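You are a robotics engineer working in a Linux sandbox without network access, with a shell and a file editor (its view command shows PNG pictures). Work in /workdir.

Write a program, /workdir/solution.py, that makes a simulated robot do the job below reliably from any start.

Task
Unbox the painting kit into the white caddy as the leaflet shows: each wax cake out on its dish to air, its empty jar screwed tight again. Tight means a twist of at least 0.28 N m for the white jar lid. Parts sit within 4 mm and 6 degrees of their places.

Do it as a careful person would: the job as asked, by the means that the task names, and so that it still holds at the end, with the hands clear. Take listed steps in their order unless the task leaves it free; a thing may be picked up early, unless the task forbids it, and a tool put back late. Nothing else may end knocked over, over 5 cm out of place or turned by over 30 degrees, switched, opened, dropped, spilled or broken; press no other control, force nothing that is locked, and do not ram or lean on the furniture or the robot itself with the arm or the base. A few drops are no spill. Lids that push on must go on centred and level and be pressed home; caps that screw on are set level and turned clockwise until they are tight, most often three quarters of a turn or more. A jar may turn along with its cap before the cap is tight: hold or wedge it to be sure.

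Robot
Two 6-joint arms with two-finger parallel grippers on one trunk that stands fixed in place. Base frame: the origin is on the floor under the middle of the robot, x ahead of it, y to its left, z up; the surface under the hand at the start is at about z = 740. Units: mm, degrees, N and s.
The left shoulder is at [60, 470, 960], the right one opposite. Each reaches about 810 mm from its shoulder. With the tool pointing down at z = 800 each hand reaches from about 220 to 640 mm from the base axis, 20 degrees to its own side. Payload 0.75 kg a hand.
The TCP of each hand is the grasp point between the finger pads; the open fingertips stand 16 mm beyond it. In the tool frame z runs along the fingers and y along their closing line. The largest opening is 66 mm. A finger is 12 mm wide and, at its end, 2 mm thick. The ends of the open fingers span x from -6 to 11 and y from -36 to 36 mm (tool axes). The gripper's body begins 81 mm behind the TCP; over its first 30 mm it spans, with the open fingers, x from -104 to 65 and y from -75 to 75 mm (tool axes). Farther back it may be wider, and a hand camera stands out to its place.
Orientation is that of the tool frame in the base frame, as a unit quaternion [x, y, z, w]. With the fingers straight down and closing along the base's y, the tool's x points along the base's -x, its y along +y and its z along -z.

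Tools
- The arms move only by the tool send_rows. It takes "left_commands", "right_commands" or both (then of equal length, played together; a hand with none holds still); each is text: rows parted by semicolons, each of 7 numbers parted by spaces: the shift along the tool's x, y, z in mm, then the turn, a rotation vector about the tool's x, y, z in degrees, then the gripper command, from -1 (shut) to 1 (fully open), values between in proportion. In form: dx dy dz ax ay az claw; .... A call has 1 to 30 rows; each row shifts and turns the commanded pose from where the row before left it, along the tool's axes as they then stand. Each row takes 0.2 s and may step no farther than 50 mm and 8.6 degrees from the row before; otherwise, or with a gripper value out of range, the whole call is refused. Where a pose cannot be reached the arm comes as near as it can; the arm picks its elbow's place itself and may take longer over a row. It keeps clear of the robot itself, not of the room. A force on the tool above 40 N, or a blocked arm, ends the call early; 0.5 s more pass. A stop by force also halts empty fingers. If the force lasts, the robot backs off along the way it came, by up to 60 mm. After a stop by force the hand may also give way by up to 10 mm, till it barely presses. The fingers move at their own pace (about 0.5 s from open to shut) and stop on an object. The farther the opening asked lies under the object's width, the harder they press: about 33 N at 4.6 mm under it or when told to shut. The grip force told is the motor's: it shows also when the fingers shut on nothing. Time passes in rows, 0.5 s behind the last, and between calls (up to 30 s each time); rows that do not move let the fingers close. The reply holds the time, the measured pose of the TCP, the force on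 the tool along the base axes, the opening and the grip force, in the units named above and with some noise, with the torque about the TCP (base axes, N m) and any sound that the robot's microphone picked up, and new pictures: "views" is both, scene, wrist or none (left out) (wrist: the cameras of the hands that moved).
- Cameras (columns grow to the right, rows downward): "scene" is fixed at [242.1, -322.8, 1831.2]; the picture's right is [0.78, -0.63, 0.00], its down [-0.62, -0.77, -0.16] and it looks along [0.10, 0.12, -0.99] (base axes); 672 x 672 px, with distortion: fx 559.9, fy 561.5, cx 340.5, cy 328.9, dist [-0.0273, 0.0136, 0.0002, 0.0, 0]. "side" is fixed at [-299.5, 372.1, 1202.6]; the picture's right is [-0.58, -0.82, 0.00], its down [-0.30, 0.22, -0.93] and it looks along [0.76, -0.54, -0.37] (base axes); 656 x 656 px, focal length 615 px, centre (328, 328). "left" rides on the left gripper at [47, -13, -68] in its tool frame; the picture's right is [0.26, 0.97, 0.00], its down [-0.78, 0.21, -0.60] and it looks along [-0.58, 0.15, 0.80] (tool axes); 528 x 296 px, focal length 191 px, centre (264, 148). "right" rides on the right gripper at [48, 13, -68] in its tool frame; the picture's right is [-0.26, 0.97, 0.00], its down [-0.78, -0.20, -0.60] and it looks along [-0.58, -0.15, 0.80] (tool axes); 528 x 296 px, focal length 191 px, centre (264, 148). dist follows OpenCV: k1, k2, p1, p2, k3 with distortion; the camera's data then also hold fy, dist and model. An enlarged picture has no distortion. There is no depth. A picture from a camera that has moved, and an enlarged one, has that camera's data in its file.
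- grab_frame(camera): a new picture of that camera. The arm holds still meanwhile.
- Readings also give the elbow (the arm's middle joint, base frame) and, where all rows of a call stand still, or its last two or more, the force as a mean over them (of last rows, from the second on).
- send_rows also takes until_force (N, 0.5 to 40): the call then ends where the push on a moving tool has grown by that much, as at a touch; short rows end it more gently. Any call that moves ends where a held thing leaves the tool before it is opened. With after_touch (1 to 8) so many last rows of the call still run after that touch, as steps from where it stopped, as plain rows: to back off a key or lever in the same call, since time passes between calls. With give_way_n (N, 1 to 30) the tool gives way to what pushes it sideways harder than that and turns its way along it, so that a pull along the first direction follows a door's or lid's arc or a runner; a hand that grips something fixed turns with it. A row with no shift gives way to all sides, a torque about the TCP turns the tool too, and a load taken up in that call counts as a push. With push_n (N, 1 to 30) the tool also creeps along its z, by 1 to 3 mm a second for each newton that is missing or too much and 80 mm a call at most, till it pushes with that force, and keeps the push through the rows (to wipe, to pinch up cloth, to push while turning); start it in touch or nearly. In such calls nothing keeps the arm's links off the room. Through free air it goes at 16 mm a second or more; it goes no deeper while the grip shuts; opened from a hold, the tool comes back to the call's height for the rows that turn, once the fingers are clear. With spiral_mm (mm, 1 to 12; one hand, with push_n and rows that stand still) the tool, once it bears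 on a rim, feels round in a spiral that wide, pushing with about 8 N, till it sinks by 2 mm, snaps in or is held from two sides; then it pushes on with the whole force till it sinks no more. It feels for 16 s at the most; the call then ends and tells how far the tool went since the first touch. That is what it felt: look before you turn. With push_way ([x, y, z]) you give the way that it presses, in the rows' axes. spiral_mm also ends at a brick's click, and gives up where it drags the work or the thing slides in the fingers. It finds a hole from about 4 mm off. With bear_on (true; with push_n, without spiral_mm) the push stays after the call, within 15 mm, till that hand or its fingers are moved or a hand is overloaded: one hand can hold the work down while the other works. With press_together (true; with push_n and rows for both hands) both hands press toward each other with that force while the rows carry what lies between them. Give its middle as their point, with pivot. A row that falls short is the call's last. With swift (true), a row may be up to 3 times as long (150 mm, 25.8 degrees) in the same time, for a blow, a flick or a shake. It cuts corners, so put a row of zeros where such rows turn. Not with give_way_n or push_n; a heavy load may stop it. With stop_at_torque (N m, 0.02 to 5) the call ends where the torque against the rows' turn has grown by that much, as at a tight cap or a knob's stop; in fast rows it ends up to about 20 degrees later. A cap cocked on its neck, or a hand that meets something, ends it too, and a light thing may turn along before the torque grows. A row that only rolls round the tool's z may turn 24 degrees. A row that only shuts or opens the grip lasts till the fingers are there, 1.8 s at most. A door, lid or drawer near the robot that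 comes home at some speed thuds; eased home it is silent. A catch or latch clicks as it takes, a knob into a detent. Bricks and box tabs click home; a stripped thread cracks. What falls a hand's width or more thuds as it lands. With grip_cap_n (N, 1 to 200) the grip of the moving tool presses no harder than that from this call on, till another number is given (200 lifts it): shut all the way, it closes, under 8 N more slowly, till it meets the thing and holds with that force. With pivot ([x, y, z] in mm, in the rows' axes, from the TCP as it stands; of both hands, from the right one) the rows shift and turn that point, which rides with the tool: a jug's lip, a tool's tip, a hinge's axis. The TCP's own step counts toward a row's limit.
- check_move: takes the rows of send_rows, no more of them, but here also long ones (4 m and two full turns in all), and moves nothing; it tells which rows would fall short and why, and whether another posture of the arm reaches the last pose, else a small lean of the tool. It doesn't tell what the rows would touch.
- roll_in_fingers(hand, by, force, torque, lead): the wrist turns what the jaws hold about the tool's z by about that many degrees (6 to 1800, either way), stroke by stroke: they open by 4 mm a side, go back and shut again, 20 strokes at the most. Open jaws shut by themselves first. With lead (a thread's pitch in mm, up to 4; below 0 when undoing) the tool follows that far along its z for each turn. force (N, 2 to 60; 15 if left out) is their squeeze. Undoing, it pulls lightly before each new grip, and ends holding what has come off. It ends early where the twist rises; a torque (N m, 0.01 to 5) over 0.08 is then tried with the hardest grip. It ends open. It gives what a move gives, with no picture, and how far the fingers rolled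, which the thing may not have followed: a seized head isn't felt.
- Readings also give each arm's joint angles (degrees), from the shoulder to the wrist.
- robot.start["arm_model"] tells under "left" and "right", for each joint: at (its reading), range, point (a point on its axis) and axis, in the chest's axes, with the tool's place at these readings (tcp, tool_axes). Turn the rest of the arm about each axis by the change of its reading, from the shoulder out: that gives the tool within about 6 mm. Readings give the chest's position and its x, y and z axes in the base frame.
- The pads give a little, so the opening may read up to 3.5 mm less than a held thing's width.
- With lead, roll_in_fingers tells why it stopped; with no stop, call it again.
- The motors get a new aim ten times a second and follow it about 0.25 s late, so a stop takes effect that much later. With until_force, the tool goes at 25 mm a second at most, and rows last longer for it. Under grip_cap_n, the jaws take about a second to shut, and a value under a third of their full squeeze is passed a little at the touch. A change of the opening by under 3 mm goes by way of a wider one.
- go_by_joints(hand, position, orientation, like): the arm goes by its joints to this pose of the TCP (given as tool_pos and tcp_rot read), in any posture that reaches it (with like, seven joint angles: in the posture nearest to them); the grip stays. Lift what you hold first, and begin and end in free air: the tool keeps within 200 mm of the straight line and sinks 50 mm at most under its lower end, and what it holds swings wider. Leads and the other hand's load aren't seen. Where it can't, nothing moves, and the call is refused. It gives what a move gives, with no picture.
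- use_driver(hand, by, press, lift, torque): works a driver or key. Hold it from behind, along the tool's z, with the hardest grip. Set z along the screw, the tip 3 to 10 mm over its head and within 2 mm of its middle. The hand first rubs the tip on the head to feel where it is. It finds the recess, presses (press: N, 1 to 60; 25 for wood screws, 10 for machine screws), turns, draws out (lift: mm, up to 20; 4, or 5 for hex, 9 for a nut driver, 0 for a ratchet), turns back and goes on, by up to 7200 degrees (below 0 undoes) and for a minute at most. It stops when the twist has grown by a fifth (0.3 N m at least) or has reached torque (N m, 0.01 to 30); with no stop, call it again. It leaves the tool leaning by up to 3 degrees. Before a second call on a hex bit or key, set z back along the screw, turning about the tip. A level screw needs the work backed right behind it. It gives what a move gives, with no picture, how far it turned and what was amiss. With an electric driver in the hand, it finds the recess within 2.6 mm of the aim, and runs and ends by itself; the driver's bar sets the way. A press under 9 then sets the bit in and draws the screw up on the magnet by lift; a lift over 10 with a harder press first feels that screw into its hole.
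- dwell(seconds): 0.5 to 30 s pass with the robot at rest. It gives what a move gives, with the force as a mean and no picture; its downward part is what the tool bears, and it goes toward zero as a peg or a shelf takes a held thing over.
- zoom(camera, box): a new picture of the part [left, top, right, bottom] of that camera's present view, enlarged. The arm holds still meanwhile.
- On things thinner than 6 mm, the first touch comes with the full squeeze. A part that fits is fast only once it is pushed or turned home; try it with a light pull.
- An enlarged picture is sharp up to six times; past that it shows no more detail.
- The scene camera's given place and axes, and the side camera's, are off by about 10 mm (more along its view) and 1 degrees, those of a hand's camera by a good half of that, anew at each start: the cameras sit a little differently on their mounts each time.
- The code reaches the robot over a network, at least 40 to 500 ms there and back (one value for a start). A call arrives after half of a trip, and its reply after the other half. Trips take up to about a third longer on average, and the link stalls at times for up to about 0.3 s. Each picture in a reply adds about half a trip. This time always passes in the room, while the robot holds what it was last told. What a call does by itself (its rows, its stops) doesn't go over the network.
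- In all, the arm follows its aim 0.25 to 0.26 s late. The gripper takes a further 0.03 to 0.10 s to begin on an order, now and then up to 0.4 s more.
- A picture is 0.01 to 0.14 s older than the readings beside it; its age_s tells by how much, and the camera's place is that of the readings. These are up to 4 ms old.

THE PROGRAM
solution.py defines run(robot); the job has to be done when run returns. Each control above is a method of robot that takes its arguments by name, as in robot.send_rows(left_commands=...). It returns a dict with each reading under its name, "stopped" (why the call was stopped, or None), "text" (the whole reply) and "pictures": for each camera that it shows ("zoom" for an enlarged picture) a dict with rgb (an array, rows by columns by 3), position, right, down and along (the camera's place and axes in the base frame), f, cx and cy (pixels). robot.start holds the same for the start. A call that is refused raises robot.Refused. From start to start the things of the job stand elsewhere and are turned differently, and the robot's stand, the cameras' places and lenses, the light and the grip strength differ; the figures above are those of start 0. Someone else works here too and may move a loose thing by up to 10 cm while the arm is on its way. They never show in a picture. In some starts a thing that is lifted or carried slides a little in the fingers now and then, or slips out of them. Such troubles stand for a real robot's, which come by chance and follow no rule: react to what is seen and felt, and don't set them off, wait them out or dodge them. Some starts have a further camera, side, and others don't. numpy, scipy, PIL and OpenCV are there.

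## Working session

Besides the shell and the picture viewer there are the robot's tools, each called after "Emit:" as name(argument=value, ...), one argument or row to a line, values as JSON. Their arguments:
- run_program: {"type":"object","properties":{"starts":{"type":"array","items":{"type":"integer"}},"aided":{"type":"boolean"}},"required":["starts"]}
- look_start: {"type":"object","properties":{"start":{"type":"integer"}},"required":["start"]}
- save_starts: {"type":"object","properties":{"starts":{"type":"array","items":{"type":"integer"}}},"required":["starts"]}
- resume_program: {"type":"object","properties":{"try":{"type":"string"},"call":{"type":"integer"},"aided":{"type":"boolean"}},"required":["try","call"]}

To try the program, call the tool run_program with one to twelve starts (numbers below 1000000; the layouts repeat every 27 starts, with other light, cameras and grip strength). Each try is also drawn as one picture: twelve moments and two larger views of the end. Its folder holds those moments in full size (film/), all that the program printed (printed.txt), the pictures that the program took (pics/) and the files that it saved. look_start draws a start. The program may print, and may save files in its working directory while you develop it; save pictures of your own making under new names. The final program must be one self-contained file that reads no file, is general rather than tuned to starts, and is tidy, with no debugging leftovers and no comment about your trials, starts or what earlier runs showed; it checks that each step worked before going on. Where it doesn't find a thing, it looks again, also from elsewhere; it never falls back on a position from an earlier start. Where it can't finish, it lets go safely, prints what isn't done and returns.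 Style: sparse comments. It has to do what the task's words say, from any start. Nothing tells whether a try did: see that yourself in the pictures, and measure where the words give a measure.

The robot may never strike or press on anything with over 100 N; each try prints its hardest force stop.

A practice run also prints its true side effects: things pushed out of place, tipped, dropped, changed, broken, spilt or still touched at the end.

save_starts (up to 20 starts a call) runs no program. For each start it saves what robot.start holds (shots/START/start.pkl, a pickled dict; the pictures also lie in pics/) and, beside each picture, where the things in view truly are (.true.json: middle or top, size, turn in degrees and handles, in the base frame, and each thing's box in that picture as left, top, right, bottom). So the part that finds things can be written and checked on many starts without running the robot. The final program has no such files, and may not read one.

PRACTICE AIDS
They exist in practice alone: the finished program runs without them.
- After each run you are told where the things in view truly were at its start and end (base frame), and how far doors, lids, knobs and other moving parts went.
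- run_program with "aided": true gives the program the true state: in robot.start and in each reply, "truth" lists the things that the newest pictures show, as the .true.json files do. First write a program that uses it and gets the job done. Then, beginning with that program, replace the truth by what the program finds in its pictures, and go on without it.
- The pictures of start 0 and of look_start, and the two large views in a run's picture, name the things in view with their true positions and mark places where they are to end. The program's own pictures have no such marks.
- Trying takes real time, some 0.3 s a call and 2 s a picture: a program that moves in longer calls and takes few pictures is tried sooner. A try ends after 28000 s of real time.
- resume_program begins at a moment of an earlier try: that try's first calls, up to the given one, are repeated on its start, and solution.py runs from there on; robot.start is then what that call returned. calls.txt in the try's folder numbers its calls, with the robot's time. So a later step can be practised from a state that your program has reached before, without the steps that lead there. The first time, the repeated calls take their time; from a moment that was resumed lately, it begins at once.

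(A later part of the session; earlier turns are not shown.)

```bash
cd /workdir && cat src/e_arm.py
```

```text
# ---------------------------------------------------------------- one arm: where it truly is, and how to move it

BASE, OFFSET, GIVE, STRETCH, PAD, MOUNT, LOCAL = (slice(a, b) for a, b in zip((0, 6, 12, 18, 20, 23, 29), (6, 12, 18, 20, 23, 29, 35)))
LOCAL_SPREAD = vec(0.7, 0.7, 0.7, 0.2, 0.2, 0.3)
MODEL_SPREAD = np.r_[14, 14, 3, 0.3, 0.3, 1.2, 1, 1, 1, 3, 2, 2, 0.01, 0.15, 0.3, 0.6, 0.8, 0.01, 0.7, 0.7, 0.6, 0.6, 0.6,
                     7, 7, 7, 0.6, 0.6, 0.6, LOCAL_SPREAD]
OPEN = 66.0
LEARNING = vec(0.5, 0.5, 0.3, 0.4, 0.3, 0.4)
LEAST_MOVE = vec(0.03, 0.12, 0.1, 0.08, 0.06, 0.15)
REVERSAL = vec(1.5, 3.5, 2.5)
TOUCH = 3.5


class Arm:
    """The readings come from the motors; a Kalman filter fed by the hand's camera turns them into true poses."""

    def __init__(self, rig, name):
        self.rig, self.name, self.side = rig, name, SIDE[name]
        self.x, self.P = np.zeros(len(MODEL_SPREAD)), np.diag(MODEL_SPREAD ** 2)
        self.q, self.opening, self.cap = None, OPEN, None
        self.read(rig.robot.start)
        self.aim, self.way = self.q.copy(), np.zeros(6)
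        self.lead = np.array([[-0.17, -1.8, -0.5, -0.15, -0.3, -0.15], [0.17, -0.4, -0.1, 0.15, 0.0, 0.15]])
        self.mount = self.told.inv() * View(rig.robot.start["pictures"][name]).told
        self.known, self.adrift, self.gain = False, True, 1.0
        self.load, self.hold, self.held_width, self.origin = None, None, 0.0, None

    def read(self, reply):
        key = self.name + "_"
        if key + "tool_pos" not in reply:
            return
        self.told = Pose(reply[key + "tool_pos"], Rotation.from_quat(reply[key + "tcp_rot"]).as_matrix())
        self.width, self.force = reply[key + "gripper_width"], np.array(reply[key + "ft_force"])
        self.torque = np.array(reply[key + "ft_torque"])
        q = np.delete(np.array(reply[key + "joint angles"], float), 2)
        J = jacobian(self.side, q)
        q = q + np.linalg.solve(J.T @ J + 0.5 * np.eye(6), J.T @ self.told.minus(chain(self.side, q)[0]))
        if self.q is not None:
            keep = np.exp(-norm(J @ (q - self.q) * vec(1, 1, 1, 3, 3, 3)) / 150 - 0.002)
            self.x[LOCAL] *= keep
            self.P[LOCAL] *= keep
            self.P[:, LOCAL] *= keep
            self.P[LOCAL, LOCAL] += np.diag(LOCAL_SPREAD ** 2) * (1 - keep ** 2)
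        self.q = q

    def true_pose(self, q, x=None):
        x = self.x if x is None else x
        tool = chain(self.side, q + x[OFFSET] + x[GIVE] * gravity_torques(self.side, q), x[STRETCH])[0] * Pose(x[PAD])
        pivot = Pose(shoulder(self.side))
        return (self.rig.from_base * pivot.nudged(x[BASE]) * pivot.inv() * tool).nudged(x[LOCAL])

    def camera_pose(self, x=None):
        x = self.x if x is None else x
        return self.true_pose(self.q, x) * self.mount.nudged(x[MOUNT])

    @property
    def pose(self):
        return self.true_pose(self.q)

    def joints_for(self, pose, near=None, exact=True):
        """Joint readings at which the tool truly has this pose, or None."""
        pivot = Pose(shoulder(self.side))
        to_arm = (self.rig.from_base * pivot.nudged(self.x[BASE]) * pivot.inv()).inv()
        q = inverse(self.side, to_arm * pose * Pose(-self.x[PAD]), None if near is None else near + self.x[OFFSET])
        if q is None:
            return None
        q = q - self.x[OFFSET]
        for _ in range(2 * exact):
            J = jacobian(self.side, q + self.x[OFFSET])
            miss = pose.minus(self.true_pose(q))
            q = q + np.linalg.solve(J.T @ J + 0.002 * np.eye(6), J.T @ np.r_[to_arm.R @ miss[:3], to_arm.R @ miss[3:]])
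        return q

    # -- seeing

    def picture(self, box=None):
        if box is None:
            pic = self.rig.call("grab_frame", camera=self.name)["pictures"][self.name]
        else:
            pic = self.rig.call("zoom", camera=self.name, box=[int(round(b)) for b in box])["pictures"]["zoom"]
        return self.place_view(View(pic, self.gain))

    def place_view(self, view):
        view.pose, view.tool, view.shade, view.caddy = self.camera_pose(), self.pose, 1.0, self.rig.site.poses["caddy"]
        view.hidden = finger_mask(view, view.tool, self.width)
        return view

    def camera_slopes(self):
        now = self.camera_pose()
        return np.stack([self.camera_pose(self.x + 0.01 * d).minus(now) / 0.01 for d in np.eye(len(self.x))], 1)

    def absorb(self, H, change, cov):
        """Updates the filter, given the change and the remaining covariance of the quantity H x."""
        before = H @ self.P @ H.T
        gain = self.P @ H.T @ np.linalg.inv(before)
        self.x = self.x + gain @ change
        self.P = self.P - gain @ (before - cov) @ gain.T
        return gain

    def fix(self, view):
        """Corrects the hand's pose by the fixed things in a fresh view; tells whether that worked."""
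        H = self.camera_slopes()
        spread = H @ self.P @ H.T
        site, fit = self.rig.site, None
        if self.known:
            doubt = np.sqrt(np.trace(spread[3:, 3:])) / 57 + np.sqrt(np.trace(spread[:3, :3])) / 120
            first = float(np.clip(1.5 * doubt * view.f, 3, 12))
            fit = site.fit_camera(view, spread, (first, 0.6 * first + 0.8, 2.5, 2))
        if fit is None or fit.share < 0.55:
            wide = site.search_camera(view, spread + np.diag(vec(3, 3, 3, 1, 1, 1) ** 2), 3.0 if self.known else 10.0)
            if wide and wide.share > 0.6 and wide.count > 150:
                fit = site.fit_camera(view, spread, (2.5, 2), wide.x)
        good = fit is not None and fit.share >= 0.55 and fit.count >= (25 if self.known else 150)
        if good:
            seen = view.pose.nudged(fit.x)
            gain = self.absorb(H, fit.x, fit.cov)
            self.x = self.x + gain @ seen.minus(self.camera_pose())
            self.known = True
        self.place_view(view)
        return good

    def look(self, box=None):
        view = self.picture(box)
        view.fixed = self.fix(view)
        return view

    def learn_mount(self, views):
        """Finds the camera's place on the hand from the fingertips; views are (view, opening)."""
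        mount = self.mount
        grid = np.arange(-19.5, 19.6, 1.5)
        shifts = np.stack(np.meshgrid(grid, grid, grid), -1).reshape(-1, 3)
        score = np.zeros(len(shifts))
        for view, width in views:
            view.hidden[:] = 0
            e = finger_edges(width, np.zeros(3), 12)[::3]
            light = cv2.GaussianBlur(np.clip(view.img.mean(2), 45, 110), (0, 0), 2)
            n, uv = image_normals(view, e, mount)[2], view.project(e.p[None] - shifts[:, None], mount)
            score += (view.sample(uv + 5 * n, light) - view.sample(uv - 5 * n, light)).sum(1)
        x = np.r_[shifts[score.argmax()], 0, 0, 0]
        spread = self.P[MOUNT, MOUNT]
        for length, reaches in ((12, (12, 8, 6, 4)), (26, (6, 4, 3, 2, 2))):
            edges = [finger_edges(width, mount.p + x[:3], length) for _, width in views]
            fit = fit_edges(lambda x: [(v, e, mount.nudged(x), True) for (v, _), e in zip(views, edges)], x, spread, reaches,
                            self.x[MOUNT], noise=2.0)
            x = fit.x
        if fit.share > 0.55:
            self.absorb(np.eye(len(self.x))[MOUNT], x - self.x[MOUNT], fit.cov)
        return fit.share > 0.55

    # -- moving

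    def rows(self, aims):
        """Rows that take the commanded pose through these joint angles."""
        rows, before = [], chain(self.side, self.aim)[0]
        for aim in aims:
            after = chain(self.side, aim)[0]
            step = before.inv() * after
            rows.append(" ".join("%.4f" % v for v in (*step.p, *rotvec(step.R), self.opening / 33 - 1)))
            before, self.aim = after, aim
        return {self.name + "_commands": ";".join(rows)}

    def leads(self, q):
        """How far a command must run ahead of each joint to turn it backward or forward."""
        return self.lead * vec(1, max(gravity_torques(self.side, q)[1], 2.0) / 7.5, 1, 1, 1, 1)

    def aims_along(self, path):
        """Commands for a path of joint angles, and the way that each joint turns last."""
        aims, before, lead, way = [], self.q, self.aim - self.q, np.zeros(6)
        for q in path:
            moves = np.abs(q - before) > 0.9 * LEAST_MOVE
            way = np.where(moves, np.sign(q - before), way)
            low, high = self.leads(q)
            lead = np.where(way > 0, high, np.where(way < 0, low, np.clip(lead, 0.8 * low + 0.2 * high, 0.2 * low + 0.8 * high)))
            aim, last = np.clip(q + lead, Q_LOW + 0.5, Q_HIGH - 0.5), aims[-1] if aims else self.aim
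            step = chain(self.side, aim)[0].minus(chain(self.side, last)[0])
            count = int(max(norm(step[:3]) / 46, norm(step[3:]) / 8.0)) + 1
            aims += [last + (aim - last) * (k + 1) / count for k in range(count)]
            before = np.where(moves, q, before)
        return aims, way

    def learn_leads(self, goal, way):
        for j in np.flatnonzero(way):
            self.lead[int(way[j] > 0), j] += LEARNING[j] * np.clip(goal[j] - self.q[j], -0.8, 0.8)
        self.lead = np.clip(self.lead, -3.5, 1.5)
        middle = self.lead.mean(0)
        self.lead = np.array([np.minimum(self.lead[0], middle), np.maximum(self.lead[1], middle)])

    def jump(self, q):
        """Goes to joint angles in one call, if the robot finds a way; unlike rows, this sets the wrist's branch."""
        aim, self.way = np.clip(q + self.leads(q).mean(0), Q_LOW + 0.5, Q_HIGH - 0.5), np.zeros(6)
        pose = chain(self.side, aim)[0]
        try:
            reply = self.rig.call("go_by_joints", hand=self.name, position=pose.p.tolist(), like=np.insert(aim, 2, 0).tolist(),
                                  orientation=Rotation.from_matrix(pose.R).as_quat().tolist())
        except self.rig.robot.Refused:
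            return False
        self.aim = self.q.copy() if reply["stopped"] else aim
        return not reply["stopped"]

    def cross(self, q):
        """Goes to joint angles that lie beyond a straight wrist, where rows must not roll it."""
        return self.jump(q) or self.follow([np.where((0, 0, 0, 1, 0, 1), self.q, q), q])

    def anchor(self):
        """Sets the commanded pose to where the arm stands, after the robot has changed it by itself."""
        self.adrift = not self.jump(self.q)
        if self.adrift:
            self.aim = self.q.copy()

    def follow(self, path, free=True, **options):
        return self.rig.follow({self: path}, free, **options)

    def line(self, target, step=12.0, turn=4.0, start=None):
        """Joint angles along a straight line to a true pose."""
        q = self.q if start is None else start
        start = self.true_pose(q)
        gap = target.minus(start)
        path = []
        for share in eased(max(norm(gap[:3]) / step, norm(gap[3:]) / turn)):
            q = self.joints_for(start.toward(target, share), q)
            if q is None or (q < Q_LOW).any() or (q > Q_HIGH).any():
                raise Trouble("the %s arm cannot reach that far" % self.name)
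            path.append(q)
        return path

    def move(self, target, step=12.0, **options):
        return self.follow(self.line(target, step), **options)

    def slopes(self, point):
        now = self.pose * Pose(point)
        return np.stack([(self.true_pose(self.q + 0.01 * d) * Pose(point)).minus(now) / 0.01 for d in np.eye(6)], 1)

    def creep(self, point, step, spread):
        """One short row that nudges a point of the tool; the big joints are reversed only where that is worth their play."""
        weights = 1 / np.repeat(spread, (2, 1, 3))
        A, b = np.vstack([self.slopes(point) * weights[:, None], 0.3 * np.eye(6)]), np.r_[step * weights, np.zeros(6)]
        options = []
        for way in itertools.product((1, -1, 0), repeat=3):
            way = np.array(way)
            if (way != 0)[self.way[:3] != 0].all():
                fit = lsq_linear(A, b, (np.r_[np.where(way < 0, -9, -1e-6), -9, -9, -9], np.r_[np.where(way > 0, 9, 1e-6), 9, 9, 9]), "bvls")
                options.append((2 * fit.cost + REVERSAL @ (np.abs(way - self.way[:3]) / 2), len(options), fit.x, way))
        dq, way = min(options)[2:]
        way = np.r_[way, np.where(np.abs(dq[3:]) > 0.2, np.sign(dq[3:]), self.way[3:])]
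        low, high = self.leads(self.q)
        taut = self.q + (low + high) / 2 + 0.375 * way * (high - low)
        aim, self.way = np.where((way != self.way) & (way * (taut - self.aim) > 0), taut, self.aim) + dq, way
        return self.rig.send(self.rows([aim]))

    def miss(self, target, point):
        return (target * Pose(point)).minus(self.pose * Pose(point))

    def settle(self, target, within=(0.6, 2.5, 1.0), point=(0, 0, 0), tries=6):
        """Trims the pose till a point of the tool is within tolerances sideways, in height and in angle."""
        for attempt in range(tries + 1):
            miss = self.miss(target, point)
            error = max(norm(miss[:2]) / within[0], abs(miss[2]) / within[1], norm(miss[3:]) / within[2])
            if error < 1 or attempt == tries:
                return error
            if norm(miss[:3]) > 6:
                self.move(target, 5)
            else:
                self.creep(point, 0.9 * miss, 0.6 * np.array(within))

    def ease_in(self, target, point, depth, play):
        """Lowers a point of the tool to a target that lies so deep in a hollow; tells whether it got there.

        It goes in short steps and steers all the while, so that a part that bears lightly on the rim slides in.
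        """
        before, waits, stalls = NEVER, 0, 0
        for _ in range(45):
            miss, push = self.miss(target, point), self.force[2]
            left, inside = -miss[2], -miss[2] < depth - 2.5
            held = push > TOUCH and before - left < 0.4
            stalls = stalls + held if before - left < 1 else 0
            if left < 0.9 or (held and left < min(3.0, depth / 2.5)):
                return True
            if stalls > (6 if inside else 3) or (held and push > (11 if inside else 7)):
                return False
            drop = 1.0 if held else min(left, 7.0 if inside else max(2.0, left - depth - 3))
            if depth - 0.5 < left < depth + 3.5 and norm(miss[:2]) > play and waits < 4:
                drop, waits = 0.2, waits + 1
            before = left
            if not self.creep(point, np.r_[np.clip(0.8 * miss[:2], -2.5, 2.5), -drop, 0.4 * miss[3:]], (0.4, 0.6 + drop / 8, 0.6)):
                return False
        return False

    def feel_in(self, way):
        """Lets the robot feel round for a hollow that lies this way."""
        tool_way = (self.pose.R.T @ way).round(4).tolist()
        self.rig.call("send_rows", **self.rows([self.aim]), push_n=3, spiral_mm=4, push_way=tool_way)
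        self.anchor()

    def grip(self, opening, force=None):
        options = {} if force in (None, self.cap) else {"grip_cap_n": force}
        self.opening, self.cap = float(np.clip(opening, 0, OPEN)), force or self.cap
        self.rig.send(self.rows([self.aim]), **options)


def eased(steps):
    """Shares of a way of so many steps that starts and ends gently."""
    count = int(np.ceil(steps))
    if count < 2:
        return [1.0]
    t = (np.arange(count + 2) + 1.0) / (count + 2)
    return 0.35 * t + 0.65 * (3 - 2 * t) * t * t


class Rig:
    """The robot, its two arms, and the way from the base frame to the work frame."""

    def __init__(self, robot):
        self.robot, self.from_base, self.site, self.arms = robot, Pose(), Site(), {}
        self.arms = {name: Arm(self, name) for name in SIDE}

    def call(self, control, **arguments):
        reply = getattr(self.robot, control)(**arguments)
        for arm in self.arms.values():
            arm.read(reply)
        return reply

    def send(self, rows, **options):
        reply = self.call("send_rows", **rows, **options)
        if reply["stopped"] or "out of reach" in reply["text"]:
            for arm in self.arms.values():
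                arm.anchor()
            return False
        return True

    def follow(self, paths, free=True, **options):
        """Moves arms through their paths of joint angles; tells whether they went all the way."""
        plans = {arm: arm.aims_along(path) for arm, path in paths.items()}
        count = max(len(aims) for aims, _ in plans.values())
        count += count > 6 and free
        for k in range(0, count, 30):
            rows = {}
            for arm, (aims, _) in plans.items():
                rows.update(arm.rows((aims + aims[-1:] * count)[k:min(k + 30, count)]))
            if not self.send(rows, **options):
                return False
        for arm, (_, way) in plans.items():
            arm.way = np.where(way, way, arm.way)
            if free:
                arm.learn_leads(paths[arm][-1], way)
        return True
```

```bash
cd /workdir && cat src/j_survey.py src/m_job.py src/z_main.py
```

```text
# ---------------------------------------------------------------- keeping track of where everything is

FOREIGN_CELL = 4.0
ZONE = np.mgrid[-225:226:2.5, -480:481:2.5, BOARD:BOARD + 1].reshape(3, -1).T


def misplacement(thing, pose, goal):
    """How far a part is from a goal: sideways, in height, and in angle."""
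    turn = abs(wrap(heading(goal.R.T @ pose.R[:, 0]), thing.period)) if thing.period else 0.0
    at = Z * (thing.sink - thing.half)
    return vec(norm((pose(at) - goal(at))[:2]), abs(pose.p[2] - goal.p[2]), max(angle(pose.R[:, 2], Z), turn))


class Inventory:
    def __init__(self, rig):
        self.rig, self.overhead = rig, Overhead(rig)
        self.things = [Cake("pink"), Cake("blue"), Jar(), Jar(), Tray(), Tray(), Tube("pink"), Tube("blue"),
                       Pen("pink"), Pen("blue"), Tweezers()]
        self.planner, self.zone, self.decoys = Planner(rig, self.things), ZONE, []

    def note(self, thing, sighting):
        thing.pose, thing.level = sighting.pose, sighting.level

    def lose(self, thing):
        """Takes a part as missing, and the place where it seemed to be as one that may deceive."""
        self.decoys.append((thing.name, thing.pose.p))
        thing.pose, thing.placed = None, False

    def places_near(self, point, reach):
        return self.zone[np.linalg.norm((self.zone - point)[:, :2], axis=1) < reach]

    def is_home(self, thing):
        limits = 3, 2.5, 7 if thing.long else 4
        at_goal = any((misplacement(thing, thing.pose, goal) < limits).all() for goal in thing.goals(self.rig.site))
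        return at_goal and (not isinstance(thing, Jar) or thing.tight)

    def shows_caddy(self, view, share):
        edges = self.rig.site.edges(view, ["caddy"], 4)
        weight, seen = match_edges(view, edges, 1.5)[2:] if len(edges) else (np.zeros(0), np.zeros(0))
        return (weight > 0.3).sum() > max(share * seen.sum(), 25)

    def caddy_stands(self, view):
        """Whether the caddy is still where it is believed to be, by a hand's view or else from above."""
        return self.shows_caddy(view, 0.65) or self.shows_caddy(self.overhead.close_up(self.rig.site.poses["caddy"](DECK * Z), 170), 0.28)

    def look(self, arm):
        """A view of the hand's camera, placed by the fixtures."""
        bodies = [t.body(arm.pose * arm.hold if t is arm.load else None) for t in self.things if t.pose is not None]
        self.rig.site.clutter = sum(bodies, Solids())
        return arm.look()

    def finder(self, view, point, *without):
        finder = Finder(view, self.rig.site, point)
        for thing in self.things:
            if thing.pose is not None and thing not in without and norm(thing.pose.p - point) < norm(view.pose.p - point) + 100:
                finder.add(thing)
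        return finder

    def recheck(self, thing, view, doubt=1.5):
        """Fits a part where it is believed to be; in its hole, a long part may lean a little."""
        slack = (doubt, 0.5, 0.5, 1.5 * doubt) if thing.level else (1.5 * doubt, 2.5, 3, 4)
        around, starts, sunk = self.planner.obstacles(thing), [thing.pose], thing.sink > 20 and self.is_home(thing)
        if sunk and thing.long:
            slack, mouth = (doubt, 0.5, 1.2, 3), Pose(thing.pose(Z * (thing.sink - thing.half)))
            starts += [mouth.nudged(np.r_[0, 0, 0, 3 * flat(a)]) * mouth.inv() * thing.pose for a in range(0, 360, 90)]
        best = max((Sighting(thing, view, around, s, spread_of(thing, s.R, *slack), 2 * doubt, thing.level) for s in starts),
                   key=lambda s: s.evidence + 2 * (s.start is thing.pose))
        if sunk and thing.colour and (best.quality > 0.45 or (best.shown < 0.3 and best.tint > 0.7)):
            best.quality = max(best.quality, 0.8)
        return best

    def seek(self, thing, view, reach):
        """The best fit of a part within reach of where it is believed to be."""
        best = self.recheck(thing, view)
        if best.quality > 0.75 and best.level:
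            return best
        finder, axis, found = self.finder(view, thing.pose.p, thing), thing.pose.R[:, 2], []
        if not best.level and not finder.is_propped(thing, best.pose):
            best.quality, best.evidence = best.quality - 0.25, 0.6 * best.evidence
        if best.quality > 0.75:
            return best
        lean = min(thing.leans, key=lambda a: abs(a - angle(axis, Z)))
        for a in {lean, 180 - lean} & set(thing.leans):
            R = swing(axis, about_z(heading(axis)) @ about_y(a) @ Z) @ thing.pose.R
            found.append(finder.sight(thing, Pose(finder.resting(thing, thing.pose.p, R)[0], R), True, 6))
        if not thing.level:
            found.append(finder.sight(thing, thing.pose, False, 6))
        if max(s.quality for s in found + [best]) < 0.65:
            found += finder.find(thing, self.places_near(thing.pose.p, reach), 6)

        def merit(s):
            doubts = thing.level, not finder.is_propped(thing, s.pose), finder.overlap(thing, s.pose) > finder.overlap(thing, thing.pose) + 2.5
            return s.quality - 0.3 * (s.evidence < 1.15 * best.evidence + 2) - (not s.level) * vec(0.1, 0.25, 0.25) @ doubts

        other = max(found, key=merit)
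        return other if merit(other) > best.quality + 0.03 else best

    def review_neighbours(self, thing, view):
        for other in self.things:
            if other is not thing and other.pose is not None and not other.placed and norm(other.pose.p - thing.pose.p) < 90:
                sighting = self.seek(other, view, 15)
                if sighting.quality > 0.6 and sighting.shown > 0.6:
                    self.note(other, sighting)

    def track_fixtures(self, view):
        site = self.rig.site
        for name in ("caddy", "left carton", "right carton"):
            pose = site.poses[name]
            e = site.edges(view, [name]).moved(pose.inv())

            def fit_from(start, reaches):
                return fit_edges(lambda x: [(view, e.moved(pose * planar(*x)), None, True)], start, vec(30, 30, 8), reaches)

            fit = max((fit_from(np.zeros(3), r) for r in ((3, 2, 2), (14, 8, 4, 2, 2))), key=lambda f: f.count)
            if fit.share < 0.6:
                starts = np.mgrid[-96:97:16, -96:97:16, 0:1].reshape(3, -1).T
                fit = fit_from(max((fit_from(s, (16, 6)) for s in starts), key=lambda f: f.count).x, (16, 12, 8, 4, 2, 2))
            if fit.share > 0.5 and norm(fit.x * (1, 1, 3)) > 0.8:
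                site.poses[name] = pose * planar(*fit.x)
                for thing in self.things:
                    if thing.placed and name == "caddy":
                        thing.pose = site.poses[name] * pose.inv() * thing.pose

    def survey(self):
        """Finds every part in the view from above, both arms being parked; gives the sunk parts that do not show well."""
        view, first = self.overhead.mosaic(), self.planner.foreign is None
        if first:
            self.overhead.refine(view)
        self.track_fixtures(view)
        view.caddy, unclear = self.rig.site.poses["caddy"], []
        things = [t for t in self.things if all(t is not arm.load for arm in self.rig.arms.values())]
        for thing in things:
            if thing.pose is not None:
                sighting = self.recheck(thing, view)
                if sighting.quality < 0.5 and sighting.shown > 0.3 or norm(sighting.pose.p - thing.pose.p) > 3:
                    if thing.placed and thing.sink > 20:
                        unclear.append(thing)
                    else:
                        thing.pose = None
                elif sighting.quality > 0.7 and thing.level and thing.sink < 20:
                    self.note(thing, sighting)
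        lost_jars = [t for t in things if isinstance(t, Jar) and t.pose is None]
        for jar in lost_jars:
            jar.tight = all(j.tight for j in lost_jars)
        for thing in things:
            for goal in self.planner.free_goals(thing) if thing.pose is None and not thing.long else ():
                sighting = Sighting(thing, view, self.planner.obstacles(), goal, spread_of(thing, goal.R, 1, 1, 1, 1), 2, True)
                if sighting.quality > 0.6:
                    self.note(thing, sighting)
        finder = self.finder(view, DECK * Z)
        for kind in (Tray, Pen, Tube, Cake, Tweezers, Jar):
            found = {}
            for thing in things:
                if isinstance(thing, kind) and thing.pose is None:
                    if thing.name not in found:
                        found[thing.name] = self.search(finder, thing)
                    if found[thing.name]:
                        self.note(thing, found[thing.name].pop(0))
                        finder.add(thing)
        for thing in things:
            thing.placed = thing.pose is not None and self.is_home(thing) and (thing.placed or not thing.long)
        self.planner.foreign = self.foreign_map(view, finder.around)
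        if first:
            self.zone = ZONE[self.planner.within_foreign(ZONE) < -4]
        return unclear

    def search(self, finder, thing):
        """The believable sightings of a missing part, the best first."""
        twins = [t.pose.p for t in self.things if t.name == thing.name and t.pose is not None]
        found = [s for s in finder.search(thing, self.zone) if all(norm(s.pose.p - p) > 12 for p in twins)]
        for s in found:
            s.quality -= 0.1 * sum(name == thing.name and norm(s.pose.p - p) < 12 for name, p in self.decoys)
        return sorted((s for s in found if s.quality > 0.55), key=lambda s: -s.quality)

    def foreign_map(self, view, known):
        """For each spot round the board, how deep it lies within things that are neither the table nor the kit."""
        grid = np.mgrid[-FIELD[0]:FIELD[0]:FOREIGN_CELL, -FIELD[1]:FIELD[1]:FOREIGN_CELL, TABLE:TABLE + 1].transpose(1, 2, 3, 0)[:, :, 0]
        uv = view.project(grid)
        light = np.log(cv2.GaussianBlur(view.img.mean(2), (0, 0), 1.2) + 10)
        sharp = cv2.blur((np.hypot(*np.gradient(light)) > 0.022).astype(np.float32), (9, 9))
        odd = (view.sample(uv, sharp) > 0.2) & (grid[..., 0] > -200) & (view.sample(uv, cv2.blur(view.hidden, (25, 25))) == 0)
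        odd[odd] = ~known[known.half[:, 2] < 65].hides(grid[odd] + 3 * Z, view.pose.p, -9)
        labels = ndimage.label(ndimage.binary_dilation(odd, iterations=2))[0]
        odd &= np.bincount(labels.ravel())[labels] > 150
        return FOREIGN_CELL * (ndimage.distance_transform_edt(ndimage.distance_transform_edt(~odd) < 16) - 16)


# ---------------------------------------------------------------- the job

class Job:
    def __init__(self, robot):
        self.rig = Rig(robot)
        self.stock = Inventory(self.rig)
        self.hands = Handler(self.rig, self.stock)

    def begin(self):
        arms = self.rig.arms.values()
        for arm in arms:
            arm.anchor()
        if not any(self.rig.follow({arm: joint_line(arm, parked(arm)) for arm in arms}) for _ in range(2)):
            raise Trouble("the arms could not clear the view")
        if not any(self.stock.overhead.locate() for _ in range(3)):
            raise Trouble("the caddy is not to be seen")
        self.stock.survey()
        self.rig.from_base = self.stock.overhead.base_frame()

    def survey(self):
        self.hands.park()
        for thing in self.stock.survey():
            with self.hands.regardless():
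                self.hands.verify(thing)

    def attempt(self, step, *arguments):
        """Runs a step; if it fails, frees the hands and looks at everything afresh."""
        try:
            step(*arguments)
            return True
        except Replan as trouble:
            self.hands.report(trouble)
            return True
        except (Trouble, self.rig.robot.Refused) as trouble:
            self.hands.report(trouble)
            self.hands.back_off()
            self.survey()
            return False

    def advance(self, thing):
        move = self.stock.planner.next_transfer(thing)
        if move is None:
            self.hands.inspect(thing)
            move = self.stock.planner.next_transfer(thing)
        if move is not None:
            self.hands.transfer(move)
        elif isinstance(thing, Cake):
            self.hands.nudge(thing)
        else:
            raise Trouble("there is no way to take the %s to its place" % thing.name)

    def set_aside(self, thing):
        move = self.stock.planner.aside(thing, thing.pose.p) or self.stock.planner.next_transfer(thing)
        if move is None:
            raise Trouble("there is no way to lift the %s" % thing.name)
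        self.hands.transfer(move)

    def uncover(self, cake):
        """Looks for a cake under the trays that lean and in the jars."""
        trays, jars = ([t for t in self.stock.things if isinstance(t, kind)] for kind in (Tray, Jar))
        for cover in trays + jars:
            if cake.pose is None and cover in trays and cover.pose is not None and not cover.placed:
                self.attempt(self.hands.inspect, cover)
            for _ in range(3):
                suspect = not cover.level if cover in trays else not cover.tight
                if cake.pose is None and cover.pose is not None and suspect and self.attempt(self.set_aside, cover):
                    self.survey()

    def find(self, thing):
        """Looks for a missing part from above, then where it would not show from there, then all over from close by."""
        self.survey()
        if isinstance(thing, Cake):
            self.uncover(thing)
        elif thing.pose is None and thing.long:
            thing.pose, thing.level = thing.goals(self.rig.site)[0], True
            self.attempt(self.hands.verify, thing)
        if thing.pose is None:
            self.attempt(self.hands.sweep, thing)

    def put_away(self, thing):
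        failures = 0
        for _ in range(12):
            if thing.pose is None:
                self.find(thing)
            if thing.placed or thing.pose is None or failures > 3:
                return
            failures += not self.attempt(self.advance, thing)

    def run(self):
        """Goes by the leaflet's order and checks each of its steps from above; a second pass takes up what is left."""
        self.begin()
        things = self.stock.things
        for _ in range(2):
            rounds = dict.fromkeys(things, 2)
            while any(rounds[t] and not t.placed for t in things):
                thing = next(t for t in things if rounds[t] and not t.placed)
                rounds[thing] -= 1
                self.put_away(thing)
                if not any(rounds[t] and not t.placed for t in things if type(t) is type(thing)):
                    self.survey()

    def let_go(self):
        for step in (self.hands.back_off, self.hands.park):
            try:
                step()
            except (Trouble, self.rig.robot.Refused) as trouble:
                print("Could not clear the hand:", trouble)


def run(robot):
    job = Job(robot)
    try:
        job.run()
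    except (Trouble, Defeat, robot.Refused) as trouble:
        print("Giving up:", trouble)
    finally:
        job.let_go()
    left = [thing.name for thing in job.stock.things if not thing.placed]
    print("Not done: " + ", ".join(left) if left else "All parts are in the caddy, and both lids are tight.")
```

```bash
cd /workdir && cat src/g_things.py; cat tmp/t48.py; cat exp/dbg.py exp/full.py
```

```text
# ---------------------------------------------------------------- the parts of the kit
# A part's frame starts in its middle, with z up as the part is to stand in the caddy.

BACKGROUND = vec(195, 188, 172)
BEADS = {"pink": vec(125, 45, 70), "blue": vec(40, 48, 80)}
SMOKE, STEEL = vec(135, 130, 118), vec(110, 110, 105)
PLASTIC_HUE = {"pink": (26.0, 15.0), "blue": (113.0, 20.0)}
TWEEZERS_SHAPE = ((-60, 2.1, 1.2), (-38, 4.1, 2.5), (-25, 5, 2.5), (10, 5, 2.2), (57, 4.5, 1.5))


def flanks(radii, low, high, eye, inner, outer, count):
    """The two outlines of a cone or cylinder that stands along z."""
    half = np.degrees(np.arccos(min(radii[0] / max(norm(eye[:2]), 1e-6), 1)))
    normals = [flat(heading(eye) + s * half) for s in (1, -1)]
    e = join([segment(n * radii[0] + Z * low, n * radii[1] + Z * high, n, inner, outer, count) for n in normals])
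    return e if half > 20 else e[:0]


def rounded(e, eye, radius):
    """Moves points from a square edge to where it shows once it is rounded."""
    graze = unit(np.cross(e.t, eye - e.p))
    graze *= np.sign((graze * e.n).sum(1, keepdims=True))
    e.p = e.p + radius * (np.where(e.tag[:, None] == CREASE, e.n, graze) - np.sqrt(2) * e.n)
    return e


def rim(radius, z, way, eye, inner, outer, count, bevel=0.4, crease=False):
    """What shows of the edge round a cylinder's top (way 1) or bottom (way -1)."""
    e = circle(Z * z, radius, inner, outer, count)
    flank, face = (unit(eye - e.p) * e.n).sum(1) > 0.1, (eye[2] - z) * way > 0
    e.n = unit(e.n + way * Z)
    e.step[flank & face], e.tag[flank & face] = 0, CREASE
    return rounded(e[(flank != face) | (flank & face & crease)], eye, bevel)


def rough(e):
    e.tag[:] = ROUGH
    return e


def filling(radius, heights):
    return np.array([flat(a) * radius + Z * z for z in heights for a in (0, 90, 180, 270)])


class Grip:
    """The tool's pose on a part: leaning by tilt, its fingertips so far beyond a point that lies between them."""

    def __init__(self, point, tilt, beyond, width, cost=0.0, turn=0.0):
        R = about_z(turn) @ about_y(tilt) @ DOWN
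        self.pose, self.width, self.cost, self.tilt = Pose(point - R @ (PAD_X, 0, TIP - beyond), R), width, cost, abs(tilt)


def either_way(*tilts):
    return sorted({s * t for t in tilts for s in (1, -1)}, key=abs)


def down_to(drop, tilt):
    """How far leaning fingertips reach when their lower corner is to be so far under a point."""
    return (drop - 5 * abs(np.sin(np.radians(tilt)))) / np.cos(np.radians(tilt))


class Thing:
    period, yaw, squeeze, fall = 0.0, 0.0, 30, 0.3
    leans, props, lying, long = (0.0,), (), (), False
    hue, tolerance, least = 0.0, 15.0, 0.17

    def __init__(self, colour=None):
        self.colour, self.name = colour, " ".join(filter(None, (colour, self.noun)))
        self.pose, self.level, self.placed, self.surprises, self.doubted = None, True, False, 0, False

    def tint(self, red, blue, light, shade):
        """How much each pixel looks like this part, if shadows may darken it by shade."""
        off = np.abs(wrap(np.degrees(np.arctan2(blue + 0.03, red)) - self.hue))
        return np.clip(2 - off / self.tolerance, 0, 1) * np.clip(np.hypot(red, blue + 0.03) / self.least * 2 - 1, 0, 1)

    def body(self, pose=None):
        return self.solids.moved(pose or self.pose)

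    def goals(self, site):
        return [site.poses["caddy"] * Pose(mouth + Z * (self.half - self.sink), about_z(self.yaw)) for mouth in self.mouths]

    def stances(self):
        """Orientations in which it can rest, each with whether that is on a level surface."""
        for lean in self.leans + self.props:
            span = self.period if lean % 180 == 0 else 360.0
            sweep = np.radians(span) * self.solids.half.max() * (abs(np.sin(np.radians(lean))) if lean % 180 else 1)
            for turn in np.linspace(0, span, int(max(sweep, 2 * span / 360 * self.half * np.pi * (lean == 90)) / 4.2) + 1, endpoint=False):
                yield about_z(turn) @ about_y(lean), lean in self.leans

    def askew(self, pose):
        return min(abs(angle(pose.R[:, 2], Z) - lean) for lean in self.leans) > 5

    def depth(self, R):
        """How far its lowest point lies under its middle."""
        s, down = self.solids, -R[2]
        reach = np.abs(down @ s.axes) * s.half
        reach[s.is_round, :2] = (np.hypot(*reach[s.is_round, :2].T) / 2)[:, None]
        return float((s.centre @ down + reach.sum(1)).max())


class Cake(Thing):
    noun, half, sink, play, squeeze, fall = "wax cake", 5.0, 4.0, 1.5, 5, 2.4
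    grips = [Grip(Z * 2.5, t, down_to(4.8, t), 29, (t / 22) ** 2) for t in (0, 12, -12, 24, -24, 34)]
    solids, core = cylinder(14.5, -5, 5), np.vstack([filling(12, (2,)), filling(9, (0,)) @ about_z(45)])

    def __init__(self, colour):
        super().__init__(colour)
        self.hue, self.mouths = {"pink": 5.0, "blue": 137.0}[colour], [DISH[colour]]

    def outline(self, eye):
        c = WAX[self.colour]
        up = np.sign(eye[2])
        return join([flanks((14.5, 14.5), -4, 4, eye, c, HUE, 2), rim(14.5, 5 * up, up, eye, c, HUE, 36, 1.0, True),
                     rough(rim(14.4, -5 * up, -up, eye, 0.6 * c, BACKGROUND, 28, 1.0))])


class Jar(Thing):
    noun, half, sink, play, mouths = "jar", 15.5, 8.0, 0.7, WELLS
    grips = [Grip(Z * 9.5, t, 7, 43, (t / 30) ** 2) for t in either_way(0, 12, 24, 32, 40, 46, 52, 58)]
    grips += [Grip(Z * 11, t, 6, 43, 5) for t in either_way(49, 52, 55)]
    grips += [Grip(Z * 9.5, t, 7, 43, 6) for t in either_way(70, 82, 94, 106, 118)]
    grips += [Grip(Z * -7, t, 6, 38, 8) for t in either_way(132, 144)]
    leans, props, lying = (0.0, 82.5, 180.0), (20.0,), (82.5,)
    tight = False
    solids, core = cylinder(21.5, 3.5, 15.5) + cylinder(19, -15.5, 3.5), np.vstack([filling(14, (13,)), filling(6, (11,))])

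    def tint(self, red, blue, light, shade):
        return np.clip(2 - np.hypot(red - 0.01, blue + 0.05) / 0.11, 0, 1) * np.clip((light + shade - 4.2) / 0.3, 0, 1)

    def outline(self, eye):
        lid = join([flanks((21.3, 21.3), 4, 15, eye, WHITE, None, 3), rim(21.5, 15.5, 1, eye, WHITE, None, 44, crease=True),
                    rim(21.3, 3.5, -1, eye, WHITE, None, 36, crease=True)])
        glass = flanks((19, 19), -15, 3, eye, SMOKE, BACKGROUND, 5) + rim(19.3, -15.5, -1, eye, SMOKE, BACKGROUND, 32)
        return lid + rough(glass)[~cylinder(25, 3.5, 15.5).hides(glass.p, eye, 0)]


class Tray(Thing):
    noun, half, sink, play, mouths, period, yaw, squeeze = "lilac tray", 8.0, 5.0, 0.8, BEDS, 180.0, 90.0, 20
    grips = [Grip(vec(x, 0, 4), t, down_to(5.5, t), 48, (t / 30) ** 2 + (x / 14) ** 2) for t in (0, 15, -15, 30, -30) for x in (0, 20, -20)]
    grips += [Grip(vec(0, y, 4), t, down_to(5.5, t), 2.4, 8 + (t / 30) ** 2) for t in (0, 25, -25) for y in (22.8, -22.8)]
    hue, tolerance, least = 58.0, 14.0, 0.15
    solids, core = open_box(44, 24, 2.4, -8, -4, 8), np.mgrid[-36:37:18, -15:16:15, 0:1].reshape(3, -1).T

    def tint(self, red, blue, light, shade):
        return super().tint(red, blue, light, shade) * np.clip((light + shade - 4.3) / 0.3, 0, 1)

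    def outline(self, eye):
        parts = []
        for out, along, reach, half in sides((44, 24)):
            def line(inset, z, n, inner, outer, tag=0, gap=4.0):
                middle, ends = out * (reach - inset) + Z * z, along * (half - 2)
                return segment(middle - ends, middle + ends, unit(n), inner, outer, int(2 * half / gap), tag)

            if unit(eye - out * reach) @ out > 0.15:
                parts += [rounded(line(0, 8, out + Z, LILAC, 0.75 * LILAC, CREASE), eye, 0.6),
                          rounded(line(0, -8, out - Z, 0.6 * LILAC, BACKGROUND, ROUGH), eye, 2.0)]
            else:
                parts += [rounded(line(0, 8, out + Z, LILAC, HUE), eye, 0.6), line(1.8, 7.8, out + Z, 0.65 * LILAC, LILAC, gap=8.0)]
        return join(parts)


class Tube(Thing):
    noun, half, sink, play = "tube", 27.0, 25.0, 0.8
    grips = [Grip(Z * 20, t, 7, 25, (t / 35) ** 2 + (0 < t < 50) + 2 * (20 < t < 50)) for t in either_way(0, 12, 24, 32, 40, 46, 52, 60)]
    grips += [Grip(Z * 0, t, 6, 24, 6) for t in either_way(70, 82, 94, 106, 118, 130)]
    grips += [Grip(Z * -16, t, 7, 24, 8) for t in either_way(132, 144)]
    leans, props, lying = (0.0, 90.0, 180.0), (72.0, 102.0), (90.0,)
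    solids, core = cylinder(12.5, -27, 27), np.vstack([filling(9, (24, 21)), filling(5, (22,)), filling(4, (-8,))])

    def __init__(self, colour):
        super().__init__(colour)
        (self.hue, self.tolerance), self.mouths = PLASTIC_HUE[colour], [TUBE_HOLE[colour]]

    def outline(self, eye):
        c, b = PLASTIC[self.colour], BEADS[self.colour]
        cap = join([flanks((12.4, 12.4), 16, 27, eye, c, HUE, 4), rim(12.5, 27, 1, eye, c, HUE, 32, 0.8, True),
                    rim(12.3, 16.4, -1, eye, c, None, 20)[:None if eye[2] > 16 else 0]])
        beads = flanks((11, 11), -25, 12, eye, b, BACKGROUND, 9) + rim(11, -25.5, -1, eye, b, BACKGROUND, 16)
        return cap + rough(beads)[~cylinder(14.5, 16, 27).hides(beads.p, eye, 0)]


class Pen(Thing):
    noun, half, sink, play = "pen", 60.0, 44.0, 1.5
    grips = [Grip(Z * z, t, 7, 10, (t < 0) * 4 + ((abs(t) - 45) / 14) ** 2 + 1.5 * (z > 4))
             for z in (4, 12) for t in either_way(45, 52, 60, 68)]
    grips += [Grip(Z * 6, t, down_to(4, 90 - abs(t)), 10, 8) for t in either_way(60, 68, 80, 92, 104, 116)]
    leans, long = (90.0,), True
    solids = cylinder(6.4, -46, -7.5) + cylinder(5.5, -7.5, 60) + cylinder(3, -53, -46) + cylinder(1.2, -60, -53)
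    core = filling(1.5, (-48, 0, 14, 28, 42, 54))

    def __init__(self, colour):
        super().__init__(colour)
        (self.hue, self.tolerance), self.mouths = PLASTIC_HUE[colour], [PEN_HOLE[colour]]

    def outline(self, eye):
        c = PLASTIC[self.colour]
        e = join([flanks((4.8, 4.8), -6, 58, eye, c, HUE, 16), flanks((1.8, 5), -53, -46, eye, c, HUE, 3),
                  flanks((6.1, 6.1), -42, -10, eye, WHITE, None, 7), rim(4.7, 59.6, 1, eye, c, HUE, 14, 1.0),
                  rim(6.1, -45, -1, eye, WHITE, None, 16)[:None if eye[2] > 0 else 0]])
        for z, way in ((-7.2, -1), (-44.3, 1)):
            joint = circle(Z * z, 5.1, c, WHITE, 18)
            joint = joint[(unit(eye - joint.p) * joint.n).sum(1) > (0.12 if (eye[2] - z) * way < 0 else 0.55)]
            joint.n[:] = way * Z
            e = e + joint
        return e


class Tweezers(Thing):
    noun, half, sink, play, mouths, period = "tweezers", 60.0, 44.0, 0.9, [SLOT], 180.0
    grips = [Grip(Z * 8, t, 7, 10, (t < 0) * 4 + ((abs(t) - 45) / 14) ** 2) for t in either_way(45, 52, 60, 68)]
    grips += [Grip(Z * -5, t, down_to(2, 90 - abs(t)), 10, 8) for t in either_way(60, 68, 80, 92, 104, 116)]
    leans, long = (90.0,), True
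    solids = box((-2.5, 2.5), (-5, 5), (-38, 60)) + box((-2, 2), (-3.2, 3.2), (-60, -38))
    core = filling(1.0, (-32, -15, 0, 15, 30, 45, 55))

    def tint(self, red, blue, light, shade):
        return np.clip(2 - np.hypot(red - 0.01, blue + 0.05) / 0.08, 0, 1) * np.clip((5.15 - light) / 0.15, 0, 1)

    def outline(self, eye):
        face, parts = np.sign(eye[0]), []
        for s in (1, -1):
            for (z0, y0, x0), (z1, y1, x1), count in zip(TWEEZERS_SHAPE, TWEEZERS_SHAPE[1:], (6, 3, 8, 10)):
                side = -face if s * eye[1] > 5 else face
                parts.append(segment((side * x0, s * y0, z0), (side * x1, s * y1, z1), s * Y, STEEL, None, count))
        end = -face if eye[2] > 60 else face
        return join(parts + [segment((face * 2.5, -4, -38), (face * 2.5, 4, -38), -Z, STEEL, WHITE, 8),
                             segment((1.5 * end, -2.5, 60), (1.5 * end, 2.5, 60), Z, STEEL, None, 4)])
import re,glob,collections,numpy as np
S=collections.defaultdict(list)
for d in sorted(glob.glob('runs/02[5-9]*')+glob.glob('runs/03[3-9]*')+glob.glob('runs/04*')):
    try: T=open(d+'/out.txt').read().split('\n')
    except: continue
    for i,l in enumerate(T):
        if l.startswith('TRANSFER'): kind=[k for k in ('cake','jar','tray','tube','pen','tweezers') if k in l][0]; final='final' in l
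        if l.startswith('  ease') and final:
            p=re.findall(r'\((\S+) (\S+) (\S+) F(\S+)\)',l); depth=float(re.search(r'\((\S+),',l).group(1))
            S[kind].append((l.split()[1],float(p[-1][2]),float(p[-1][3]),depth,d[5:]))
for k,v in S.items():
    print(k,len(v),'False',sum(x[0]=='False' for x in v),'| True & left>=.9:',[(x[1],int(x[2]),x[3]) for x in v if x[0]=='True' and x[1]>=0.9],'| False:',[(x[1],int(x[2])) for x in v if x[0]=='False'])

import pickle, time, traceback
np.set_printoptions(suppress=True,linewidth=200,precision=2)
LOG=[]; KEEP={}; OUT=open('out.txt','w'); T0=time.time(); G={}
def say(*a): print(*a,file=OUT,flush=True)
_call=Rig.call
def call(self,control,**k):
    r=_call(self,control,**k)
    LOG.append(dict(c=control,k=k,r=dict(r),aim={n:a.aim.copy() for n,a in self.arms.items()},q={n:a.q.copy() for n,a in self.arms.items()},pose={n:(a.pose.p,a.pose.R) for n,a in self.arms.items()}))
    if control=='zoom' and k['camera']=='scene': LOG[-1]['r'].pop('pictures')
    if 'time' in r: self.time=r['time']
    if r.get('truth'): self.truth=r['truth']
    if control in ('send_rows','go_by_joints','roll_in_fingers') and extra(r): say('   !',len(LOG),control,extra(r))
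    return r
Rig.call=call; Rig.time=0; Rig.truth=None
KNOWN=('stops so far','hardest press','time','left_','right_','chest','left joints','right joints','taken')
def extra(r): return [t for t in r['text'].split('\n') if t.strip() and not t.startswith(KNOWN)]
def st(a,tag):
    say(tag,'t',a.rig.time,'p',a.pose.p,'lead',a.aim-a.q,'F',a.force,a.torque,'w',a.width)
def save():
    pickle.dump(LOG,open('log.pkl','wb')); pickle.dump(KEEP,open('keep.pkl','wb')); say('real',time.time()-T0)
def hook(cls,name):
    def deco(f):
        old=getattr(cls,name)
        setattr(cls,name,lambda self,*a,**k: f(old,self,*a,**k))
    return deco
def true_of(rig,thing,pose):
    if not rig.truth or 'C' not in G: return None
    key={'jar':'wax jar','lilac tray':'tray','wax cake':'cake'}.get(thing.noun,thing.noun)
    c=[t for t in rig.truth if key in t['name'] and 'lid' not in t['name'] and (not thing.colour or thing.colour in t['name'])]
    if not c: return None
    t=min(c,key=lambda t:norm(np.array(t['centre'])-G['C']-pose.p))
    return np.array(t['centre'])-G['C']+pose.R[:,2]*1.5*(thing.noun=='jar'),t['tilt'],t['yaw']
def vs(rig,thing,pose):
    t=true_of(rig,thing,pose); s=f"{pose.p} tilt {angle(pose.R[:,2],Z):.1f}"
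    return s if t is None else s+f" err {pose.p-t[0]} true tilt {t[1]} yaw {t[2]}"
def pp(p): return p and (p.p,p.R)
@hook(Arm,'look')
def _(old,self,*a,**k):
    b=self.pose; v=old(self,*a,**k); LOG[-1].update(cam=pp(v.pose),tool=pp(v.tool),width=self.width,fixed=v.fixed,gain=self.gain,arm=self.name)
    if 'job' in G: LOG[-1].update(things=[(pp(t.pose),t.level) for t in G['job'].stock.things],site={n:pp(p) for n,p in self.rig.site.poses.items()},hold=pp(self.hold),load=self.load and G['job'].stock.things.index(self.load))
    say('  look',len(LOG),self.name,'' if v.fixed else 'NOT FIXED',self.pose.minus(b),'F',self.force); return v
@hook(Arm,'settle')
def _(old,self,target,*a,**k):
    n=len(LOG); m=target.minus(self.pose); e=old(self,target,*a,**k); say('  settle',m[:3],'->',target.minus(self.pose),round(e,1),'in',len(LOG)-n,'F',self.force); return e
@hook(Arm,'grip')
def _(old,self,*a,**k):
    r=old(self,*a,**k); say('  grip',len(LOG),a,self.width,'F',self.force); return r
@hook(Inventory,'survey')
def _(old,self):
    m=self.overhead.mosaic
    def mosaic(*a,**k):
        v=m(*a,**k); G['v']=v; return v
    self.overhead.mosaic=mosaic; R=old(self); del self.overhead.mosaic; v=G['v']
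    n=len([k for k in KEEP if k.startswith('survey')])
    KEEP[f'survey{n}']=dict(img=cv2.imencode('.jpg',np.clip(v.img,0,255).astype(np.uint8),[1,97])[1],hidden=np.packbits(v.hidden>0),f=v.f,c=v.c,pose=pp(v.pose),things=[(pp(t.pose),t.level) for t in self.things],foreign=self.planner.foreign,truth=self.rig.truth,call=len(LOG))
    if 'C' not in G:
        c=self.overhead.base_frame().inv().p; G['C']=np.round((c-[20,-5,0])/50)*50*[1,1,0]+[20,-5,0]
    say('SURVEY',len(LOG),'t',self.rig.time,'C',G['C'],[(n,p.p) for n,p in self.rig.site.poses.items() if p is not FIXTURES[n][0]])
    for t in self.things: say('    ',t.name,t.pose and vs(self.rig,t,t.pose),'placed'*t.placed,'UNCLEAR'*(t in R))
    return R
@hook(Inventory,'seek')
def _(old,self,thing,view,reach):
    s=old(self,thing,view,reach); LOG[-1].setdefault('sights',[]).append((self.things.index(thing),pp(s.pose)))
    say('  seek',thing.name,f'q {s.quality:.2f} shown {s.shown:.2f} tint {s.tint:.2f}',vs(self.rig,thing,s.pose),'' if s.level else 'LEANS'); return s
@hook(Handler,'verify')
def _(old,self,thing,view=None):
    n=len(LOG)
    try: old(self,thing,view)
    finally:
        if len(LOG)>n: say('VERIFIED',n,len(LOG),thing.name,thing.placed)
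@hook(Handler,'check_hold')
def _(old,self,arm,*a):
    h=arm.hold; v=old(self,arm,*a); s=self.last_hold; LOG[-1].setdefault('sights',[]).append((self.stock.things.index(arm.load),pp(s.pose)))
    say('  hold',f'q {s.quality:.2f} shown {s.shown:.2f}','d',arm.hold.minus(h),'w',arm.width,vs(self.rig,arm.load,arm.pose*arm.hold)); return v
def ttilt(T): return f"{angle(T.R[:,2],-Z)*np.sign(T.R[2,0]):.0f}"
@hook(Handler,'transfer')
def _(old,self,m):
    say('TRANSFER',len(LOG),'t',self.rig.time,'real',int(time.time()-T0),m.thing.name,m.arm.name,ttilt(m.pick.tool),ttilt(m.drop.tool),m.thing.pose.p,'->',m.goal.p,'final'*m.final,f'{m.pick.cost:.0f}+{m.drop.cost:.0f}','q',m.pick.q.round(),m.drop.q.round())
    old(self,m); say('  =>','placed' if m.thing.placed else 'down',misplacement(m.thing,m.thing.pose,m.goal))
@hook(Arm,'ease_in')
def _(old,self,target,point,*a):
    n=len(LOG); r=old(self,target,point,*a)
    say('  ease',r,a,' '.join('(%.1f %.1f %.1f F%.0f)'%(*(Pose(*e['pose'][self.name])(point)-target(point)),e['r'].get(self.name+'_ft_force',[0,0,0])[2]) for e in LOG[n-1:]))
    return r
@hook(Handler,'report')
def _(old,self,t): say('TROUBLE',len(LOG),type(t).__name__,t)
@hook(Job,'__init__')
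def _(old,self,robot): old(self,robot); G['job']=self
def guarded(f):
    def run(robot):
        try: f(robot)
        except BaseException: say('CRASH',traceback.format_exc()[-600:]); print('CRASH')
        finally: save()
    return run
@hook(Screwing,'strain')
def _(old,self):
    n=len(LOG); r=old(self); k=self.turner.name; h=self.holder.name; z=self.turner.told.R[:,2]
    say('  strain',r,'w',self.turner.width,[(round(e['q'][k][5].item(),1),round(-(np.array(e['r'][k+'_ft_torque'])@z).item(),2),round((np.array(e['r'][h+'_ft_torque'])@z).item(),2)) for e in LOG[n-1:] if k+'_ft_torque' in e['r'] and h+'_ft_torque' in e['r']]); return r
@hook(Screwing,'roll')
def _(old,self,*a,**k):
    r=old(self,*a,**k)
    if a[0]==6: G.setdefault('tw',[]).append(int(100*self.twist())); return
    say('  roll',len(LOG),np.round(a[:2],1),'q5',self.turner.q[5].round(1),'tw',round(self.twist(),2),'w',self.turner.width,'rel',((self.holder.pose*self.holder.hold).inv()*self.turner.pose)(AXIS_POINT),'F',self.turner.force); return r
@hook(Screwing,'screw_on')
def _(old,self,start):
    old(self,start); say('  screw',len(LOG),'q5',self.turner.q[5].round(1),'rel',((self.holder.pose*self.holder.hold).inv()*self.turner.pose)(AXIS_POINT),*G.pop('tw',[]))
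@hook(Screwing,'gap')
def _(old,self):
    r=old(self); say('  gap',len(LOG),round(r,1),self.turner.force,self.holder.force); return r
@hook(Screwing,'cake_inside')
def _(old,self,view):
    self.view=view; r=old(self,view); uv=self.view.project((self.holder.pose*self.holder.hold)(np.mgrid[-9:10:3,-9:10:3,-8:-7].reshape(3,-1).T))
    say('  inside',r and r.name,[round(float(self.view.tint(t,uv).mean()),2) for t in self.stock.things[:2]],self.view.sample(uv).mean(0),'q',self.holder.q.round(),self.turner.q.round()); return r

@hook(Screwing,'engage')
def _(old,self,seat):
    n=len(LOG); R=old(self,seat); k=self.turner.name; h=self.holder.name
    say('  engage',R,' '.join('(%.1f %.1f %.1f)'%tuple(((Pose(*e['pose'][h])*seat).inv()*Pose(*e['pose'][k]))(AXIS_POINT+Z*12)-AXIS_POINT-Z*12) for e in LOG[n-1:]))
    return R
@hook(Arm,'feel_in')
def _(old,self,way):
    t=self.rig.time; b=self.pose; old(self,way); say('  FELT',round(self.rig.time-t),self.pose.minus(b),self.force)
@hook(Handler,'nudge')
def _(old,self,cake):
    say('NUDGE',len(LOG),'t',self.rig.time,'real',int(time.time()-T0),cake.name,cake.pose.p); old(self,cake); say('  nudged',len(LOG),cake.pose and vs(self.rig,cake,cake.pose))
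_run=run
@guarded
def run(robot):
    _run(robot)
    job=G['job']; say('END',job.rig.time,len(LOG),[t.name for t in job.stock.things if not t.placed])
```

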